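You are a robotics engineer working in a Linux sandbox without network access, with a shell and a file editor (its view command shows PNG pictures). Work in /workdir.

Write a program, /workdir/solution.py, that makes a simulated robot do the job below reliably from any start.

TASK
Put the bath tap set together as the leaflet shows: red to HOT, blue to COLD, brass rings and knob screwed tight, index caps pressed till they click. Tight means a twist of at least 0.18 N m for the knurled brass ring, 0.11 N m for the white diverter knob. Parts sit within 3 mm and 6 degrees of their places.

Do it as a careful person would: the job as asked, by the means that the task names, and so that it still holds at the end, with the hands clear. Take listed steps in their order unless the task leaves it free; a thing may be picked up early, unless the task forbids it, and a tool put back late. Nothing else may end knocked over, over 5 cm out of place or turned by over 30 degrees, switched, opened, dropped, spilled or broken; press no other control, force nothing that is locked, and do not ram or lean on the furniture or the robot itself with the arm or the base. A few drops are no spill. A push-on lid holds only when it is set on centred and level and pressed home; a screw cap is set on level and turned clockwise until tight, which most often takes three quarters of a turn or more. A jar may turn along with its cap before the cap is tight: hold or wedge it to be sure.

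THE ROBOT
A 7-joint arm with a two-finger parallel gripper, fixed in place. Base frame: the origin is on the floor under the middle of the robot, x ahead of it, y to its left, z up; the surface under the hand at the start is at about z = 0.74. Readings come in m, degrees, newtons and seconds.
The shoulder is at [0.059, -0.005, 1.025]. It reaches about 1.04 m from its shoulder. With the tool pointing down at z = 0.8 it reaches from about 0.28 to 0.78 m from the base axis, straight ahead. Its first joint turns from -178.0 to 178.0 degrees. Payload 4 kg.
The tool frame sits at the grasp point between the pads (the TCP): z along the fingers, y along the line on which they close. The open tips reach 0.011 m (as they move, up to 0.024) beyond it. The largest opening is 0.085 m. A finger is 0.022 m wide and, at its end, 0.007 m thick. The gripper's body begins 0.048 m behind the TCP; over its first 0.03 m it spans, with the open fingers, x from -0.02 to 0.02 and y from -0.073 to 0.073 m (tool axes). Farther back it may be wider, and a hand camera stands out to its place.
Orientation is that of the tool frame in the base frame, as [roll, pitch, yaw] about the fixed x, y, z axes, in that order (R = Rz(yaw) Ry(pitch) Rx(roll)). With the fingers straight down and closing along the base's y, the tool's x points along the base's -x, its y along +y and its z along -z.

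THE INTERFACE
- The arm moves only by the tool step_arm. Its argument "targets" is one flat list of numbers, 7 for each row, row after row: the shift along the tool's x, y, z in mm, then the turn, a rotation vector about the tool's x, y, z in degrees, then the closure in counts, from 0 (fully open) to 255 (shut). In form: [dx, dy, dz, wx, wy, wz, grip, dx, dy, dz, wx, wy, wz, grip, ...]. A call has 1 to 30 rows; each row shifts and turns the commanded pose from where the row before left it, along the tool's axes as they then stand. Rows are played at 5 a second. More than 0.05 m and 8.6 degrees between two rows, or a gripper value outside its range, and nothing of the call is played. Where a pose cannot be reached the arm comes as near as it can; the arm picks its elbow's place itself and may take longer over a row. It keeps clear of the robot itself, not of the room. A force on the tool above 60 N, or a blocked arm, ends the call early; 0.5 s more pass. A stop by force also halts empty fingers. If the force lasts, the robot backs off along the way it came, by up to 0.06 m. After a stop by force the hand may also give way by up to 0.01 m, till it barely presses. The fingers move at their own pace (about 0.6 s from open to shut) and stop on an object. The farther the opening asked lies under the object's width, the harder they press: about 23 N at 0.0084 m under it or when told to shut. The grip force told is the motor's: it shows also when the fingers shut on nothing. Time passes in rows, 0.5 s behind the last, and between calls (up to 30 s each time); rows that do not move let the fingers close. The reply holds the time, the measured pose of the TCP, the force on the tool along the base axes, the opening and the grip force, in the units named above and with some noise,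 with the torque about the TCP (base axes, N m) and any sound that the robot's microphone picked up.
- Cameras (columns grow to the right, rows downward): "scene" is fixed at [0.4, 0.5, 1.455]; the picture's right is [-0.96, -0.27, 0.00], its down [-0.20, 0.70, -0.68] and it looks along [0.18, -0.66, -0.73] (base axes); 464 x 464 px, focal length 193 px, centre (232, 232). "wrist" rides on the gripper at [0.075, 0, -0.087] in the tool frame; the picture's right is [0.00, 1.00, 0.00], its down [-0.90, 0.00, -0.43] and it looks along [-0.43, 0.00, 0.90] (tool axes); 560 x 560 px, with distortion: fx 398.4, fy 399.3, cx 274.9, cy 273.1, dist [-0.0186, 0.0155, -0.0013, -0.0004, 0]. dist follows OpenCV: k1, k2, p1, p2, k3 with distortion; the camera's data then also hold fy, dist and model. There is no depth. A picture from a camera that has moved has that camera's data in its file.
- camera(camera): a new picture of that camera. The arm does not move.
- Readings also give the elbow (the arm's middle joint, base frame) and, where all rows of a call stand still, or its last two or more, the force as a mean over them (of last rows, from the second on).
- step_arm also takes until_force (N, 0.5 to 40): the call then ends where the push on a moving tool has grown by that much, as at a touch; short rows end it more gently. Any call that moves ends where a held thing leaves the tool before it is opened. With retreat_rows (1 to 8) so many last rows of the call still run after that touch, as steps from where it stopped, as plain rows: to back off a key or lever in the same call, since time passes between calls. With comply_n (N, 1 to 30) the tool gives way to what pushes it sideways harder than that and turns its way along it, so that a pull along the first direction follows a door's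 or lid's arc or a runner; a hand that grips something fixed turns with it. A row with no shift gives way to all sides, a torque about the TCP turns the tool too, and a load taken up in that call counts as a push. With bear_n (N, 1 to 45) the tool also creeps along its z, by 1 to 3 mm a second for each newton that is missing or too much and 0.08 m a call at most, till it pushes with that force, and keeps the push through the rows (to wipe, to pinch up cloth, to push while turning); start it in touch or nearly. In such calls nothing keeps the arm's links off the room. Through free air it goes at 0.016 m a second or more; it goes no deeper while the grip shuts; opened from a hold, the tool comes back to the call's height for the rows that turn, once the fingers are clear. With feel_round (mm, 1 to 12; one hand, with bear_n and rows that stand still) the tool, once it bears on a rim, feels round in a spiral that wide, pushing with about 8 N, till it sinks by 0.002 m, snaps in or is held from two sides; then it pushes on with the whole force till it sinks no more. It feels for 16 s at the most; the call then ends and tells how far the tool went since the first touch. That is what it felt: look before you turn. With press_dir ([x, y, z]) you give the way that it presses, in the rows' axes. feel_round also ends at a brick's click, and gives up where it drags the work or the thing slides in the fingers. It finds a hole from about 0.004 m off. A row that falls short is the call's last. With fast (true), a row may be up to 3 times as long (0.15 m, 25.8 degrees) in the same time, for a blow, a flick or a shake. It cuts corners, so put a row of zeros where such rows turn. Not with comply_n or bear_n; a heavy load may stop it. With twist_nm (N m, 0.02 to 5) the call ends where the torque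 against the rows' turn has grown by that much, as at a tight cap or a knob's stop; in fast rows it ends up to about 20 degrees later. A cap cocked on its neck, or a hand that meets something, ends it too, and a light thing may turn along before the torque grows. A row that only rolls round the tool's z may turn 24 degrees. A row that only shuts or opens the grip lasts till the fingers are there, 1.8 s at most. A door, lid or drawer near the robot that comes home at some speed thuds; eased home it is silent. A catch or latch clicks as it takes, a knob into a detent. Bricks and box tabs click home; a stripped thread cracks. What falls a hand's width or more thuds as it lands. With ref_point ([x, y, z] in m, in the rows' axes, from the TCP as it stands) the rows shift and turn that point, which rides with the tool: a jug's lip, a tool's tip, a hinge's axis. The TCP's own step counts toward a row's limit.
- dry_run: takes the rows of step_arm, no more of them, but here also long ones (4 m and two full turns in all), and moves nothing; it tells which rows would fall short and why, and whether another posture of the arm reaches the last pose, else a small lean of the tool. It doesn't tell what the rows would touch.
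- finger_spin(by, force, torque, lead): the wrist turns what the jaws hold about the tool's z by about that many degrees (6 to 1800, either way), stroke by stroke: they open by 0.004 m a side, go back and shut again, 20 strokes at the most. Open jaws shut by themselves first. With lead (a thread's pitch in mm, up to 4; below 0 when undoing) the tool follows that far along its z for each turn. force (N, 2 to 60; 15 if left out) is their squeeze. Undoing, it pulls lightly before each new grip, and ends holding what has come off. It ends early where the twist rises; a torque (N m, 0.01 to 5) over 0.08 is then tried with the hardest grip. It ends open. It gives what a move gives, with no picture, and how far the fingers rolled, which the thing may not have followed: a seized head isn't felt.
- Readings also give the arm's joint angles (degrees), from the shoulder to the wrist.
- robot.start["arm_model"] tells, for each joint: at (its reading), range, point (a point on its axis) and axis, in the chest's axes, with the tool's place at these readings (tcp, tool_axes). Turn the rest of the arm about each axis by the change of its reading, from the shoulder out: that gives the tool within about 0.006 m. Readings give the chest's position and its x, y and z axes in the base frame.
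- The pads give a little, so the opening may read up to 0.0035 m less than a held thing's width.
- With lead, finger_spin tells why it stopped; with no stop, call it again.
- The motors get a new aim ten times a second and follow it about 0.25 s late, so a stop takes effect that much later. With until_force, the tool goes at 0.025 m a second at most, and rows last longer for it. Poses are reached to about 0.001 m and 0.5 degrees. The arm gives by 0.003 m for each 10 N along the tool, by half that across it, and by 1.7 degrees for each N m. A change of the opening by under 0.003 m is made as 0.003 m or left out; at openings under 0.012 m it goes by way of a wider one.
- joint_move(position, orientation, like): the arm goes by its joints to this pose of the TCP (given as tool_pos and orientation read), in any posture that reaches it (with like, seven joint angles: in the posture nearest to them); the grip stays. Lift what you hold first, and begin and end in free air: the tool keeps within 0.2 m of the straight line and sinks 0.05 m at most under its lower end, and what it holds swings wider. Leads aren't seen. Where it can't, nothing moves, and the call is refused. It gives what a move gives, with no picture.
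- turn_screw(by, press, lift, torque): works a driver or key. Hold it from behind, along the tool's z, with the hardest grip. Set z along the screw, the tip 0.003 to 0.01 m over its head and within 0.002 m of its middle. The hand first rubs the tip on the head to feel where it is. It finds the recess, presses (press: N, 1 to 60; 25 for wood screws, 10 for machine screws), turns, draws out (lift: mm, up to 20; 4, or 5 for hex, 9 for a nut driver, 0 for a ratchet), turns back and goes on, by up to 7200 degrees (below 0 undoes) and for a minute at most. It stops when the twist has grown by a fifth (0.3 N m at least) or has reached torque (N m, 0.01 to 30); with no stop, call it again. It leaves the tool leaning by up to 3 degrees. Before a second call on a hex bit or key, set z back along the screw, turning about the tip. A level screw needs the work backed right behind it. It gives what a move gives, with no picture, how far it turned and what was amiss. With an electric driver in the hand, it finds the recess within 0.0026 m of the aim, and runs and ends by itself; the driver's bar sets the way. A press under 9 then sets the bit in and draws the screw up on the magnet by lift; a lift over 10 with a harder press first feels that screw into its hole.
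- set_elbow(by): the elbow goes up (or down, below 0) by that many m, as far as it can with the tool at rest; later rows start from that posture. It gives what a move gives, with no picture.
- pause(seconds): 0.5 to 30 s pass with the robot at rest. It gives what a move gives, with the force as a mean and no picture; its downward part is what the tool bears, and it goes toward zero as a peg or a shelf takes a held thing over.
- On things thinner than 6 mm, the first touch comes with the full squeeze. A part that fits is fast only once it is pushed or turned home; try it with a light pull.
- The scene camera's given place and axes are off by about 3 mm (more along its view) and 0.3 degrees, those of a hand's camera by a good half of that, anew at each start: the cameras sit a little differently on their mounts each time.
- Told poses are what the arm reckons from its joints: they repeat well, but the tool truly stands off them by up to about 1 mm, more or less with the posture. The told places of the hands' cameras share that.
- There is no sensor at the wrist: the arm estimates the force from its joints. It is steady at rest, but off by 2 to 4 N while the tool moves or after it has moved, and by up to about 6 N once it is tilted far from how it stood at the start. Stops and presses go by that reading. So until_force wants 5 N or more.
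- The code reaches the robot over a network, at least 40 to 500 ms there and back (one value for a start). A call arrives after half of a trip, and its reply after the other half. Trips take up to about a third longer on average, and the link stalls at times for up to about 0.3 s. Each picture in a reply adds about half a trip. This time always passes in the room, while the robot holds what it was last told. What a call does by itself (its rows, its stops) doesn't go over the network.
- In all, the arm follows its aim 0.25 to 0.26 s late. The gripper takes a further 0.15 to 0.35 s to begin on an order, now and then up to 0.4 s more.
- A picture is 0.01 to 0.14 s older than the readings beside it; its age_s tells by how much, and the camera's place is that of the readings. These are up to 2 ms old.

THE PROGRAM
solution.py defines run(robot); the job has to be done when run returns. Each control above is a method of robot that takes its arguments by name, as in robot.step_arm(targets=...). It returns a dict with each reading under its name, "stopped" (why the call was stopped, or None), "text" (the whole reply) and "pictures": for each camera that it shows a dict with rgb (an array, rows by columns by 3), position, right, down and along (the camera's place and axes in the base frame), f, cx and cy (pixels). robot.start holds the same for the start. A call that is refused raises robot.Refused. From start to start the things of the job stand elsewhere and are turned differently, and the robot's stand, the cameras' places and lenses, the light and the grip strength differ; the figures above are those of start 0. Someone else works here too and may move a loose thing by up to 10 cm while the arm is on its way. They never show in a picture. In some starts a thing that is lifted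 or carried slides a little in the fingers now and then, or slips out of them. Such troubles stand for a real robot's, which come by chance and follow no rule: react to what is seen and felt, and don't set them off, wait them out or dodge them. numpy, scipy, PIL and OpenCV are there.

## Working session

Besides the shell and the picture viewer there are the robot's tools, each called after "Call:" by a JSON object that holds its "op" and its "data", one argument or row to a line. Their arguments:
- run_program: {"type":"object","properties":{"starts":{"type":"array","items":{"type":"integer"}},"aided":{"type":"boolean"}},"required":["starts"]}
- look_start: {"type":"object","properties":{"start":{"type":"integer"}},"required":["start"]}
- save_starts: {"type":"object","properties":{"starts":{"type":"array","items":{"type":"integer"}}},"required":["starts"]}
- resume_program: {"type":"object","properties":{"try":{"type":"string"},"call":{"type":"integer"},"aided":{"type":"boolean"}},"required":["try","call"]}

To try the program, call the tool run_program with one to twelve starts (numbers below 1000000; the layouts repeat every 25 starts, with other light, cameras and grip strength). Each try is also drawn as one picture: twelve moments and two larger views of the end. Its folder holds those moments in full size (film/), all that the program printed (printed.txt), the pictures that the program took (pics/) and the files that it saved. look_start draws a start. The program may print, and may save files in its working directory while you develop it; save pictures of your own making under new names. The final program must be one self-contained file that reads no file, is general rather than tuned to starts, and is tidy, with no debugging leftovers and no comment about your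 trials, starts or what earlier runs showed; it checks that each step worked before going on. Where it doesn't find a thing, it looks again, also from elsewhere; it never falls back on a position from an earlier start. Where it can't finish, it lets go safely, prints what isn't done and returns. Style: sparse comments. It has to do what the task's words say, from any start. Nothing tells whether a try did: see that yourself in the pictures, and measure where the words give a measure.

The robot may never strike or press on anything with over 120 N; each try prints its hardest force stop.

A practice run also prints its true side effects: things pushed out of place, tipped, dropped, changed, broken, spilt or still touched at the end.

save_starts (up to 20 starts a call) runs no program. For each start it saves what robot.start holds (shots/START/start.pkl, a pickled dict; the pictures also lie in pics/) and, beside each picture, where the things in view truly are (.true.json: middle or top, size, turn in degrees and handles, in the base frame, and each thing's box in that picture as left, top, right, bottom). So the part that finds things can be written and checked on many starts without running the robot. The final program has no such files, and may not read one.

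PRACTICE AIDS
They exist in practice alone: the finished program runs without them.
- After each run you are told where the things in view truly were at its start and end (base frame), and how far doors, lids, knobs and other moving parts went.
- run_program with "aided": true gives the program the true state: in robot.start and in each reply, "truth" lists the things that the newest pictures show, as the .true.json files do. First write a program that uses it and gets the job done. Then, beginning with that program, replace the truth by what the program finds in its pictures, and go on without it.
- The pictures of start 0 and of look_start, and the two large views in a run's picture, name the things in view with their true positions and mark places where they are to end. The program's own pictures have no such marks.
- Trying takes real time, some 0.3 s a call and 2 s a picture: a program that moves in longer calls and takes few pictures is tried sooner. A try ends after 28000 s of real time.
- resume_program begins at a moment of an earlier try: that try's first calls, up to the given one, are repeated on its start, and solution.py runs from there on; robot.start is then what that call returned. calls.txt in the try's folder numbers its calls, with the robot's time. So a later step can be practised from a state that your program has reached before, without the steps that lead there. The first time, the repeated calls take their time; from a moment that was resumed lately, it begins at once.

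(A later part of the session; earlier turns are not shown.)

```bash
cd /workdir && ls && wc -l src/*.py dev/*.py solution.py && cat dev/build.sh && cat dev/chaos.py && cat dev/trace.py
```

```text
__pycache__
bak
dev
old
pics
runs
shots
solution.py
src
start0
v
    83 src/a_geometry.py
   174 src/b_shapes.py
   141 src/c_arm.py
    86 src/d_things.py
   216 src/e_view.py
   366 src/f_world.py
   203 src/g_plan.py
   476 src/h_job.py
    96 dev/base.py
    30 dev/chaos.py
    26 dev/col.py
    67 dev/collect.py
    10 dev/crop.py
     2 dev/data.py
     6 dev/ed.py
    67 dev/fitdev.py
    26 dev/hand.py
    67 dev/lib.py
    22 dev/m_body.py
    23 dev/m_body2.py
    40 dev/m_parts.py
    17 dev/odd.py
     1 dev/only.py
    35 dev/replay.py
    15 dev/sheet.py
    14 dev/t1.py
     8 dev/t2.py
    19 dev/t_close.py
    42 dev/t_col.py
    26 dev/t_drop.py
    15 dev/t_hand.py
    25 dev/t_locate.py
    24 dev/t_plan.py
    26 dev/t_spout.py
    12 dev/t_survey.py
    81 dev/trace.py
    19 dev/x_rock.py
  1870 solution.py
  4476 total
#!/bin/bash
# build.sh [extra files]
cd /workdir; python3 - "$@" <<'EOP'
import sys,glob
open('solution.py','w').write('\n\n'.join(open(f).read() for f in sorted(glob.glob('src/*.py')))+''.join(open(f).read() for f in sys.argv[1:]))
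EOP
python3 -m py_compile solution.py && wc -l solution.py; python3 -m pyflakes solution.py 2>/dev/null | head; mkdir -p bak; tar czf bak/src_$(date +%m%d_%H%M%S).tgz src dev/*.py; true

# ======== practice only: lets each part go near the body once; no screwing
RNG = [None]; DROPPED = set()
_aim = Job.take_aim
def take_aim(self, step, spin):
    if step not in DROPPED and RNG[0].random() < 0.7:
        DROPPED.add(step)
        hover = self.world.body @ Pose(spin, (step.x, 0, step.top + HOVER)) @ self.held.inv
        hover = hover.shifted(-unit(hover.R[:, 0] * [1, 1, 0]) * (self.kind.foot + 0.01))
        back = unit((self.arm.pose.p - hover.p) * [1, 1, 0]) * RNG[0].uniform(0, 0.06)
        if self.travel(hover.shifted(back + 0.03 * UP * (step.x == 0))):
            log('CHAOS'); self.let_go(self.world.rest(self.kind, np.eye(3), self.arm.pose.p, self.world.level(self.arm.pose.p)))
        return None
    DROPPED.add(step)
    return _aim(self, step, spin)
Job.take_aim = take_aim
def assemble(self):
    self.survey()
    RNG[0] = np.random.default_rng(int(abs(self.world.body.p[0]) * 1e6))
    skip = SHROUD if RNG[0].random() < 0.35 else RING
    for steps in LEAFLET:
        for step in steps:
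            if step.kind is skip or (skip is SHROUD and step.rest > 0.102): continue
            if step.lead: step.lead, step.home = 0, step.rest
            if any(s.x == step.x for s in FAILED): continue
            try: self.fit_part(step); self.done.append(step)
            except GiveUp as e: log('GIVEUP', e); print(e); FAILED.append(step)
    self.square_handles()
FAILED = []
Job.assemble = assemble


# ======== development trace
import time, pickle, traceback
OUT = open('out.txt', 'w', 1); SHOTS = []; JOB = [None]; DEPTH = [0]; TRUTH = {}
np.set_printoptions(precision=1, suppress=True, linewidth=200, floatmode='fixed')
def log(*a): OUT.write('%6.1f %s' % (JOB[0].arm.reply['time_s'] if JOB[0] and hasattr(JOB[0], 'arm') else 0, ' ' * DEPTH[0]) + ' '.join(map(str, a)) + '\n')
def show(x):
    if isinstance(x, Plan): return 'plan c%.1f pitch %.0f tip %.1f lean %.0f tilt %.0f' % (x.cost, angle(x.held.axis, -UP), x.held.local([0, 0, tip_depth(x.width)])[2] * 1000, angle(x.pick.axis, -UP), angle(x.target.axis, UP))
    if isinstance(x, Sighting): return '%s %s tilt %.0f c%.2f e%.2f' % (x.kind.name, x.middle * 1000, x.tilt, x.colour, x.edge)
    if isinstance(x, Pose): return '%s t%.1f y%.1f' % (x.p * 1000, angle(x.axis, UP), azimuth(x.R[:, 0]))
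    if isinstance(x, (Step, Kind)): return x.name
    if isinstance(x, (bool, np.bool_, str, type(None))): return str(x)
    return '.'
def hook(cls, name, enter=False, extra=None):
    old = getattr(cls, name)
    def new(self, *a, **k):
        if enter: log('>' + name, *[show(x) for x in a[:1]])
        DEPTH[0] += enter
        try: r = old(self, *a, **k)
        finally: DEPTH[0] -= enter
        e = extra(self, a, r) if extra else ''
        if e is not None: log(name, show(r), e)
        return r
    setattr(cls, name, new)
for n in ('fit_part', 'search', 'find_body', 'lay_aside', 'reseat', 'unscrew', 'put_down', 'square_handles', 'drag'): hook(Job, n, True, lambda s, a, r: None)
hook(Job, 'survey', False, lambda s, a, r: 'mount %s body %s loose %d' % (s.lens.mount.offset(Pose()) * ([1e3] * 3 + [57] * 3), show(s.world.body), len(s.world.loose)))
for n in ('screw', 'press'): hook(Job, n)
KEYS = {RED_CARTRIDGE: 'red tap', BLUE_CARTRIDGE: 'blue tap', RING: 'ring', SHROUD: 'shroud', COLLAR: 'collar', KNOB: 'knob', HANDLE: 'handle', RED_CAP: 'red index', BLUE_CAP: 'blue index'}
def truly(kind, middle):
    ts = [t for t in TRUTH.get('now') or [] if KEYS[kind] in t['name']]
    if not ts: return ''
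    t = min(ts, key=lambda t: np.linalg.norm(middle - t['centre']))
    return 'TRUE d %s tilt %s yaw %s' % ((np.array(t['centre']) - middle) * 1000, t.get('tilt'), t.get('yaw'))
hook(Job, 'locate', False, lambda s, a, r: truly(r.kind, r.middle))
hook(Job, 'check', False, lambda s, a, r: truly(a[0].kind, s.world.body((r or Pose(p=(a[0].x, 0, a[0].home)))(a[0].kind.shape.middle))))
hook(Arm, 'grip', False, lambda s, a, r: 'asked %.1f got %.1f' % (a[0] * 1000, s.width * 1000) if abs(a[0] - s.width) > 0.002 and abs(s.width - a[0] - 0.009) > 0.0025 else None)
hook(Job, 'grasp', False, lambda s, a, r: 'w %.1f miss %s' % (s.arm.width * 1000, (s.arm.pose.p - a[1].p) * 1000))
hook(Job, 'lower', False, lambda s, a, r: s.held and 'foot %s rest %.1f F %s' % ((s.world.body.local((s.arm.pose @ s.held).p) - [a[0].x, 0, 0]) * 1000, a[0].rest * 1000, s.arm.force))
hook(Job, 'travel', False, lambda s, a, r: None if r else 'miss %s j %s' % (s.arm.pose.offset(a[0]) * ([1e3] * 3 + [57] * 3), s.arm.joints))
hook(Job, 'unwind', False, lambda s, a, r: s.arm.joints)
hook(World, 'still_shows', False, lambda s, a, r: None if r else truly(a[0].kind, a[0].middle)); hook(World, 'calibrate'); hook(World, 'find_body', False, lambda s, a, r: show(s.body))
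hook(World, 'track_body', False, lambda s, a, r: None if r else '')
hook(World, 'on_seat', False, lambda s, a, r: None if r and r.edge > 0.6 else '')
hook(World, 'in_hand', False, lambda s, a, r: 'change %s %s' % (r and r.offset(a[1]) * ([1e3] * 3 + [57] * 3), truly(a[0], (a[2].tool @ (r or a[1]))(a[0].shape.middle))))
hook(World, 'guide', False, lambda s, a, r: 'tip %s body %s' % ((s.body.local(r([0, 0, a[0].top])) - [a[0].x, 0, 0])[:2] * 1000, show(s.body)))
_pm = plan_move
def plan_move(*a, **k):
    r = _pm(*a, **k); log(show(r)); return r
_pd = plan_drag
def plan_drag(*a):
    r = _pd(*a); log('drag plan', r and ('lean %.0f' % angle(r[0].axis, -UP), r[1] * 1000)); return r
_read = Arm.read
def read(self, reply):
    r = _read(self, reply)
    odd = [l for l in reply['text'].splitlines() if any(w in l for w in ('heard', 'short', 'felt', 'rolled'))]
    if r or odd: log('  !', (r or '')[:90], '|'.join(odd)[:150], 'z %.1f' % (self.pose.p[2] * 1000), 'F', self.force)
    return r
Arm.read = read
_pic = Job.picture
def picture(self):
    v = _pic(self); w = self.world
    SHOTS.append(dict(truth=TRUTH.get('now'), t=self.arm.reply['time_s'], tool=(v.tool.R, v.tool.p), w=v.opening, told=(v.told.R, v.told.p), scale=v.scale, centre=v.centre, dist=v.dist,
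        mount=(self.lens.mount.R, self.lens.mount.p), gain=self.lens.gain, board=(w.board.R, w.board.p), body=w.body and (w.body.R, w.body.p), bare=np.packbits(w.bare),
        held=self.kind and (self.kind.name, self.held.R, self.held.p), fitted=[(s.step.name, s.pose.R, s.pose.p) for s in w.fitted],
        loose=[(s.kind.name, s.pose.R, s.pose.p) for s in w.loose]))
    return v
Job.picture = picture
_init = Job.__init__
class Tap:
    def __init__(s, robot): s.robot = robot
    def __getattr__(s, n): return getattr(s.robot, n)
    def camera(s, **k):
        r = s.robot.camera(**k); TRUTH['now'] = r.get('truth'); return r
def init(self, robot): JOB[0] = self; _init(self, Tap(robot))
Job.__init__ = init
_run = run
def run(robot):
    try: _run(robot)
    except Exception: log(traceback.format_exc()); raise
    finally: log('end cpu %.0f' % time.process_time()); pickle.dump(SHOTS, open('shots.pkl', 'wb'))
```

```bash
cd /workdir && cat src/h_job.py
```

```text
# ---------------------------------------------------------------- the job

HOVER = 24 * MM


class GiveUp(Exception):
    pass


class Job:
    def __init__(self, robot):
        self.robot, self.arm, self.lens = robot, Arm(robot), Lens()
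        self.world = None
        self.kind = self.held = None
        self.done = []

    # -- moving and looking

    def holding(self):
        """Whether the part is still between the fingers. If not, it is expected below them."""
        if self.kind and self.arm.width < self.width - 4.5 * MM:
            self.let_go(self.world.rest(self.kind, np.eye(3), self.arm.pose.p, self.world.level(self.arm.pose.p)))
        return self.kind is not None

    def let_go(self, lands=None):
        if lands:
            self.world.loose.insert(0, Sighting(self.kind, lands, []))
        self.kind = self.held = None
        self.arm.grip(min(self.width + PLAY, WIDEST))

    def travel(self, goal):
        arm = self.arm
        for attempt in range(3):
            load = self.held(self.kind.points) if self.kind else np.zeros((0, 3))
            if attempt == 2:
                arm.move(arm.pose.shifted(max(0.98 - arm.pose.p[2], 0) * UP))
                self.unwind(goal.shifted(max(0.98 - goal.p[2], 0) * UP))
            arm.move(*plan_route(self.world, arm, goal, load), step=0.02 if self.kind else 0.048, rest=1)
            if self.kind and not self.holding():
                return False
            arm.raise_elbow()
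            miss = arm.pose.offset(goal)
            if np.linalg.norm(miss[:3]) < 5 * MM and np.linalg.norm(miss[3:]) < 0.05:
                return True
        return False

    def unwind(self, goal):
        try:
            if posture(goal) is not None:
                self.arm.unwind(goal)
        except self.robot.Refused:
            pass

    def rise(self, by, direction=UP):
        self.arm.move(self.arm.aim.shifted(by * direction), step=0.02)

    def picture(self):
        return View(self.robot.camera(camera="wrist")["pictures"]["wrist"], self.lens, self.arm.pose, self.arm.width)

    def look(self, point, distances, apart=(), **options):
        """A picture of the point, with the part in the hand left out."""
        if not self.kind:
            self.arm.opening = WIDEST
        pose = plan_view(self.world, point, self.width if self.kind else WIDEST, distances, apart, **options)
        if pose:
            self.travel(pose)
        view = self.picture()
        return view.without([(self.kind.shape.pieces, view.tool @ self.held)], 12) if self.kind else view

    def inspect(self, point, apart=()):
        """Close pictures of the point from two sides."""
        first = self.look(point, (0.21, 0.25, 0.3), apart)
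        return [first, self.look(point, (0.21, 0.25, 0.3), [*apart, first.pose.p])]

    def overview(self, point):
        return self.look(point, (0.44, 0.5), spins=(0,), aims=[(20, 0)])

    # -- finding things

    def find_board(self):
        for facing in (None, 0, 70, -70):
            if facing is not None:
                self.unwind(Pose(tool_axes(-UP, facing), heading(facing) * 0.4 + 1.15 * UP))
            board = find_board(View(self.robot.camera(camera="scene")["pictures"]["scene"], Lens()))
            if board:
                return board
        raise GiveUp("the green board was not found")

    def survey(self):
        world = self.world = World(self.find_board())
        facing = azimuth(world.board.p)
        self.unwind(Pose(tool_axes(-UP, facing), heading(facing) * 0.45 + 1.1 * UP))
        views = [self.overview(world.board([x, 0, 0])) for x in np.linspace(-0.34, 0.34, 5)]
        world.settle_board(views)
        if not world.find_body(views):
            self.find_body()
        world.map_clutter(views)
        for _ in range(3):
            middle = world.body([0, 0, 0.05])
            rolled = [self.look(middle, (0.25, 0.29, 0.33), spins=(spin, 0.8 * spin), aims=[(14, 0), (20, 0)])
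                      for spin in (125, 60, 0, -60, -125)]
            if world.find_body(rolled[-1:]) and world.calibrate(rolled):
                break
            self.find_body()
        else:
            raise GiveUp("the tap body could not be measured")
        for view in views:
            view.update()
        world.settle_board(views)
        world.map_clutter(views + rolled)
        world.observe(views)

    def find_body(self):
        world = self.world
        places = [world.board([x, y, 0]) for y in (0, -0.15, 0.15) for x in (0, -0.2, 0.2)]
        for place in ([world.body.p] if world.body else []) + places:
            if world.find_body([self.overview(place)]):
                return
        raise GiveUp("the tap body was not found")

    def search(self, kind, near):
        """Looks over the board, the body and the table round them until a part of that kind shows."""
        world = self.world

        def nearest_first(places):
            return sorted(places, key=lambda place: np.linalg.norm(place - near))
        board = [world.board([x, 0, 0]) for x in np.linspace(-0.34, 0.34, 5)]
        table = [world.board([x, y, 0]) for x in np.linspace(-0.5, 0.5, 6) for y in (-0.22, 0.22)]
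        looks = [partial(self.overview, place) for place in [near * [1, 1, 0] + BOARD_TOP * UP] + nearest_first(board)]
        looks += [partial(self.look, world.body([x, y, 0.02]), (0.25, 0.3), spins=(spin,))
                  for x, y, spin in ((0.05, 0, 90), (0, -0.06, 0), (-0.05, 0, -90))]
        looks += [partial(self.overview, place) for place in nearest_first(table) if 0.25 < np.hypot(*place[:2]) < 1.1]
        for look in looks:
            view = look()
            world.find_body([view])
            world.map_clutter([view])
            world.observe([view])
            if any(part.kind is kind for part in world.loose):
                return
        raise GiveUp(f"no {kind.name} was found")

    def locate(self, step):
        """A loose part for the step, measured just now."""
        world, tried = self.world, []
        seat = near = world.body([step.x, 0, 0])
        for _ in range(8):
            if not any(part.kind is step.kind for part in world.loose):
                self.search(step.kind, near)
            near = min((p.middle for p in world.loose if p.kind is step.kind), key=lambda p: np.linalg.norm(p - seat))
            views = self.inspect(near, [eye for point, eye in tried if np.linalg.norm(point - near) < 0.02][-2:])
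            tried += [(near, view.pose.p) for view in views]
            world.observe(views, near)
            for part in world.loose:
                if part.kind is step.kind and np.linalg.norm(part.middle - near) < 0.025 and part.edge > 0.5:
                    if all(Sighting(part.kind, part.pose, [view]).edge > 0.35 for view in views):
                        return part
        raise GiveUp(f"the {step.name} could not be measured")

    def check(self, step):
        """The step's part as two pictures show it on the body, in the body's frame, or None."""
        world, apart = self.world, []
        for _ in range(2):
            views = self.inspect(world.body([step.x, 0, step.home]) + step.kind.shape.high[2] * UP, apart)
            stack = [(step.kind.shape.pieces, world.body @ Pose(p=(step.x, 0, step.home)))]
            if not world.track_body([view.without(stack) for view in views]):
                self.find_body()
                continue
            seen = world.on_seat(step, views)
            if seen:
                return world.body.inv @ seen.pose
            apart = [view.pose.p for view in views]

    # -- picking and placing

    def grasp(self, kind, tool, width, held, expected=None):
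        """Comes down on a part from a little way back and shuts the fingers on it."""
        arm = self.arm
        arm.opening = self.width = min(width + PLAY, WIDEST)
        if not self.travel(tool.shifted(-0.045 * tool.axis)):
            return False
        if expected and not self.world.still_shows(expected, self.picture()):
            return False
        arm.move(tool.shifted(-4 * MM * tool.axis), until_force=8)
        if np.linalg.norm(arm.pose.p - tool.p) < 6 * MM:
            arm.settle(tool, until_force=8)
        if np.linalg.norm(arm.pose.p - tool.p) < 2.5 * MM:
            arm.grip(max(width - 0.01, 0))
            if abs(arm.width - width + MM) < 3.5 * MM:
                shift = (tool.p - arm.pose.p) @ tool.R
                self.kind, self.held, self.width = kind, held.shifted(shift * [1, 0, 1]), width
                return True
            arm.grip(self.width)
        self.rise(0.045, -tool.axis)
        return False

    def put_down(self, target, doubt=0):
        """Sets the held part down at a free place, feeling for the board that much deeper."""
        tool = target @ self.held.inv
        if self.travel(tool.shifted((0.02 + doubt) * UP)):
            self.arm.move(tool.shifted(-doubt * UP), step=2.5 * MM, until_force=6)
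        if self.holding():
            self.let_go(self.arm.pose @ self.held)
        self.rise(0.04)

    def drag(self, part):
        """Draws a part that can't be gripped where it lies into the open, with the finger tips on its top."""
        arm, plan = self.arm, plan_drag(self.world, part)
        if not plan:
            raise GiveUp(f"the hand can't get at the {part.kind.name}")
        tool, pull = plan
        arm.grip(0)
        if self.travel(tool.shifted(-0.045 * tool.axis + 5 * MM * UP)):
            if not arm.move(tool.shifted(5 * MM * UP), step=4 * MM, until_force=6):
                arm.move(tool.shifted(-6 * MM * UP), step=1.5 * MM, until_force=6)
            start = arm.pose.shifted(-2 * MM * UP)
            arm.move(start, start.shifted(pull), step=4 * MM, until_force=25)
            part.pose = part.pose.shifted((arm.pose.p - start.p) * [0.7, 0.7, 0])
            self.rise(0.045, -tool.axis)

    def fetch(self, step):
        """Ends with a part held so that it can go on the body, after standing it up elsewhere if need be."""
        world, last = self.world, np.zeros(3)
        for _ in range(10):
            part = self.locate(step)
            plan, direct = plan_fetch(world, part, step)
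            if not plan:
                self.drag(part)
                continue
            confirmed, last = np.linalg.norm(part.middle - last) < 2 * MM, part.middle
            if self.grasp(part.kind, plan.pick, plan.width, plan.held, None if confirmed else part):
                world.loose.remove(part)
                self.rise(0.03, -plan.pick.axis)
                if self.holding() and direct:
                    return plan.target
                if self.holding():
                    self.put_down(plan.target)
        raise GiveUp(f"the {step.name} could not be picked up")

    def lay_aside(self):
        world, kind = self.world, self.kind
        targets = [(cost, pose) for cost, place in resting_places(world, kind, self.arm.pose @ self.held)
                   for pose in spun(kind, place)]
        targets = sorted([(cost + effort(pose @ self.held.inv), pose) for cost, pose in targets], key=lambda t: t[0])[:30]
        costs = [cost + crowding(world, pose.shifted(0.012 * UP) @ self.held.inv, self.width) for cost, pose in targets]
        self.put_down(targets[np.argmin(costs)][1], 5 * MM)

    def take_aim(self, step, spin):
        """From beside the seat, measures the held part and gives its guide's frame; None where the part sits askew."""
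        world = self.world
        for _ in range(4):
            hover = world.body @ Pose(spin, (step.x, 0, step.top + HOVER)) @ self.held.inv
            if not self.travel(hover.shifted(-unit(hover.R[:, 0] * [1, 1, 0]) * (self.kind.foot + 0.01))):
                return None
            view = self.picture()
            held = world.in_hand(self.kind, self.held, view)
            if held is None:
                return None
            slip, self.held = (view.tool @ held).offset(view.tool @ self.held), held
            if np.linalg.norm(slip[:2]) > 3 * MM or np.linalg.norm(slip[3:]) > 0.12:
                return None
            view = view.without([(self.kind.shape.pieces, view.tool @ held)], 5)
            before = world.body([step.x, 0, 0])
            if not world.track_body([view]):
                self.find_body()
                if not self.holding():
                    return None
            elif np.linalg.norm(world.body([step.x, 0, 0]) - before) < 0.01:
                return world.guide(step, view)

    def lower(self, step, guide, spin):
        """Slides the held part down its guide, feeling for the way where it catches. False if it isn't on."""
        arm, world, clicks = self.arm, self.world, self.arm.clicks
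        axis = guide if step.kind.follows_stem else world.body @ Pose(p=(step.x, 0, 0))

        def tool(frame, height):
            return Pose(axis.R @ spin, frame([0, 0, height])) @ self.held.inv

        def height():
            return world.body.local((arm.pose @ self.held).p)[2]

        def down():
            return not self.holding() or arm.clicks > clicks or height() < step.rest + 1.5 * MM
        arm.move(tool(guide, step.top + HOVER))
        arm.settle(tool(guide, step.top + 5 * MM), step=5 * MM, until_force=7)
        if not self.holding():
            return True
        path = [(step.threaded, tool(guide, step.threaded)), (step.rest + 7 * MM, tool(axis, step.rest + 7 * MM)),
                (step.rest, tool(axis, step.rest - 1.5 * MM))]
        path, stuck, strayed = [(z, pose) for z, pose in path if z <= step.threaded], np.inf, np.zeros(3)
        while True:
            ahead = [pose for z, pose in path if z < height() - 2 * MM] or [path[-1][1]]
            arm.move(*[pose.shifted(strayed) for pose in ahead], step=3 * MM, until_force=7)
            if down():
                break
            if height() > stuck - MM:
                return height() < step.threaded
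            stuck = height()
            arm.bear(14, -axis.axis, 4, feel_round=4 if height() > step.threaded else 2)
            arm.resync()
            if self.holding():
                strayed = arm.pose.p - tool(guide if height() > step.rest + 7 * MM else axis, height()).p
            if np.linalg.norm(strayed) > 7 * MM:
                return False
            if down():
                break
        if self.kind and step.kind.push:
            arm.bear(step.kind.push, -axis.axis, 6)
        return True

    def set_on(self, step, spin):
        """Puts the held part on its seat and lets go, or else lays it aside."""
        for _ in range(2):
            guide = self.holding() and self.take_aim(step, spin)
            if not guide:
                break
            if self.lower(step, guide, spin):
                return self.back_off()
            self.rise(step.top + HOVER - self.world.body.local((self.arm.pose @ self.held).p)[2], self.world.body.axis)
        if self.holding():
            self.lay_aside()

    def back_off(self):
        """Eases off, opens the fingers and lifts them clear of the stems."""
        arm = self.arm
        if np.linalg.norm(arm.aim.p - arm.pose.p) > 1.5 * MM:
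            arm.move(arm.pose)
        if self.kind:
            self.let_go()
        clear = self.world.body.p[2] + 0.175 - arm.pose.p[2]
        self.rise(max(clear, 0.025), self.world.body.axis)

    # -- making things fast

    def regrip(self, step, pose):
        """The tool's pose for a straight grip on a part that sits on the body, with that grip."""
        kind, options = step.kind, []
        for part, grip in product(spun(kind, self.world.body @ Pose(turn(UP, azimuth(pose.R[:, 0])), pose.p)), grips(kind, 0)):
            tips = grip.pose([0, 0, tip_depth(grip.width)])[2]
            if tips > kind.tips - 0.8 * MM and abs(grip.pose.p[0]) < MM:
                options.append((effort(part @ grip.pose) + tips / MM, part @ grip.pose, grip))
        return min(options, key=lambda option: option[0])[1:]

    def screw(self, step, pose):
        """Turns the part on until it is tight. True where the twist has risen to the torque that is wanted."""
        arm, body = self.arm, self.world.body
        tool, grip = self.regrip(step, pose)
        arm.opening = grip.width + PLAY
        if not self.travel(tool.shifted(0.05 * body.axis)):
            return False
        tight, turned = False, 0
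        while not tight and turned < 360 * ((step.rest - step.home) / MM / step.lead + 3):
            sunk = min(turned / 360 * step.lead * MM, max(pose.p[2] - step.home, 0))
            arm.settle(tool.shifted(-sunk * body.axis), until_force=10)
            stopped = arm.spin(by=720, force=20, torque=step.torque, lead=step.lead)
            turned += 720
            tight = "torque asked" in (stopped or "")
            if stopped and not tight:
                break
        self.back_off()
        return tight

    def unscrew(self, step, pose):
        """Frees a part that has gone on askew."""
        tool, grip = self.regrip(step, pose)
        self.arm.opening = grip.width + PLAY
        if self.travel(tool.shifted(0.05 * self.world.body.axis)):
            self.arm.settle(tool, until_force=10)
            self.arm.spin(by=-360, force=20, lead=-step.lead)
            self.arm.grip(grip.width + PLAY)
            self.back_off()

    def reseat(self, step, pose):
        """Takes hold of a part that sits too high or turned, squares it and pushes it down."""
        body = self.world.body
        tool, grip = self.regrip(step, pose)
        if self.grasp(step.kind, tool, grip.width, grip.pose.inv):
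            twist = wrap(azimuth(pose.R[:, 0]), step.kind.period) if step.kind.period else 0
            self.arm.move(Pose(turn(body.axis, -twist) @ tool.R, tool.p))
            if pose.p[2] > step.rest + MM:
                self.arm.bear(25, -body.axis, 4, feel_round=3)
                self.arm.resync()
            self.back_off()

    def press(self, step, pose):
        """Presses on the part's top with the shut fingers until it clicks."""
        arm, world = self.arm, self.world
        top = world.body([step.x, 0, max(pose.p[2], step.rest) + step.kind.shape.high[2]])
        outward, beyond = world.board_edge(top)
        rocks = beyond > 0.015
        yaws = [azimuth(outward), azimuth(-outward)] if rocks else [azimuth(top - SHOULDER)]
        top = top + (4 * MM * rocks) * outward + tip_depth(0) * world.body.axis
        tool = min((Pose(tool_axes(-world.body.axis, yaw), top) for yaw in yaws), key=effort)
        arm.opening = 0
        clicks = arm.clicks
        if self.travel(tool.shifted(0.035 * UP)):
            arm.settle(tool.shifted(3 * MM * UP))
            arm.move(tool.shifted(-2 * MM * UP), step=2 * MM, until_force=6)
            for force in (18, 28, 37, 45):
                if arm.clicks == clicks:
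                    arm.bear(force, tool.axis)
            if arm.clicks == clicks:
                arm.move(arm.aim.shifted(2.5 * MM * tool.axis), step=0.5 * MM, rest=2)
            self.rise(0.05)
        return arm.clicks > clicks

    def make_fast(self, step, pose, clicks):
        """Brings a part that is on its guide home, checking each time. Gives its pose, or None if it has come off."""
        fast = False
        for _ in range(6):
            high = pose.p[2] - step.home
            square = not step.kind.period or abs(wrap(azimuth(pose.R[:, 0]), step.kind.period)) < 3
            if pose.p[2] > step.rest + 1.8 * MM or not square:
                self.reseat(step, pose)
            elif step.lead and fast and high > 2 * MM:
                self.unscrew(step, pose)
                fast = False
            elif step.lead and not fast:
                fast = self.screw(step, pose)
            elif not step.lead and step.home < step.rest and self.arm.clicks == clicks:
                self.press(step, pose)
            else:
                return pose
            pose = self.check(step)
            if pose is None:
                return None
        raise GiveUp(f"the {step.name} won't go home")

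    def fit_part(self, step):
        world = self.world
        for _ in range(8):
            target = self.fetch(step)
            clicks = self.arm.clicks
            self.set_on(step, turn(UP, azimuth((world.body.inv @ target).R[:, 0])))
            over_seat = np.linalg.norm(world.body.local(self.arm.pose.p)[:2] - (step.x, 0)) < 0.06
            pose = self.check(step) if over_seat else None
            pose = pose and self.make_fast(step, pose, clicks)
            if pose:
                world.loose = [s for s in world.loose if s.edge > 0 or s.kind is not step.kind]
                world.fitted.append(Fitted(step, step.kind, pose))
                return
        raise GiveUp(f"the {step.name} could not be put on")

    def square_handles(self):
        """Putting on a cap can turn the handle under it."""
        for i, (step, kind, _) in enumerate(self.world.fitted):
            if kind is HANDLE:
                self.done.remove(step)
                pose = self.check(step)
                pose = pose and self.make_fast(step, pose, self.arm.clicks)
                if not pose:
                    raise GiveUp(f"the {step.name} no longer shows on its stem")
                self.world.fitted[i] = Fitted(step, kind, pose)
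                self.done.append(step)

    def assemble(self):
        self.survey()
        for steps in LEAFLET:
            for step in sorted(steps, key=lambda s: self.world.board_edge(self.world.body([s.x, 0, 0]))[1] > 0):
                self.fit_part(step)
                self.done.append(step)
        self.square_handles()

    def finish(self):
        if self.holding():
            self.lay_aside()
        self.rise(max(1.0 - self.arm.pose.p[2], 0.02))


def run(robot):
    job = Job(robot)
    try:
        job.assemble()
    except (GiveUp, robot.Refused) as trouble:
        missing = [step.name for steps in LEAFLET for step in steps if step not in job.done]
        print(f"Stopped: {trouble}. Not done: {', '.join(missing)}.")
    job.finish()
```

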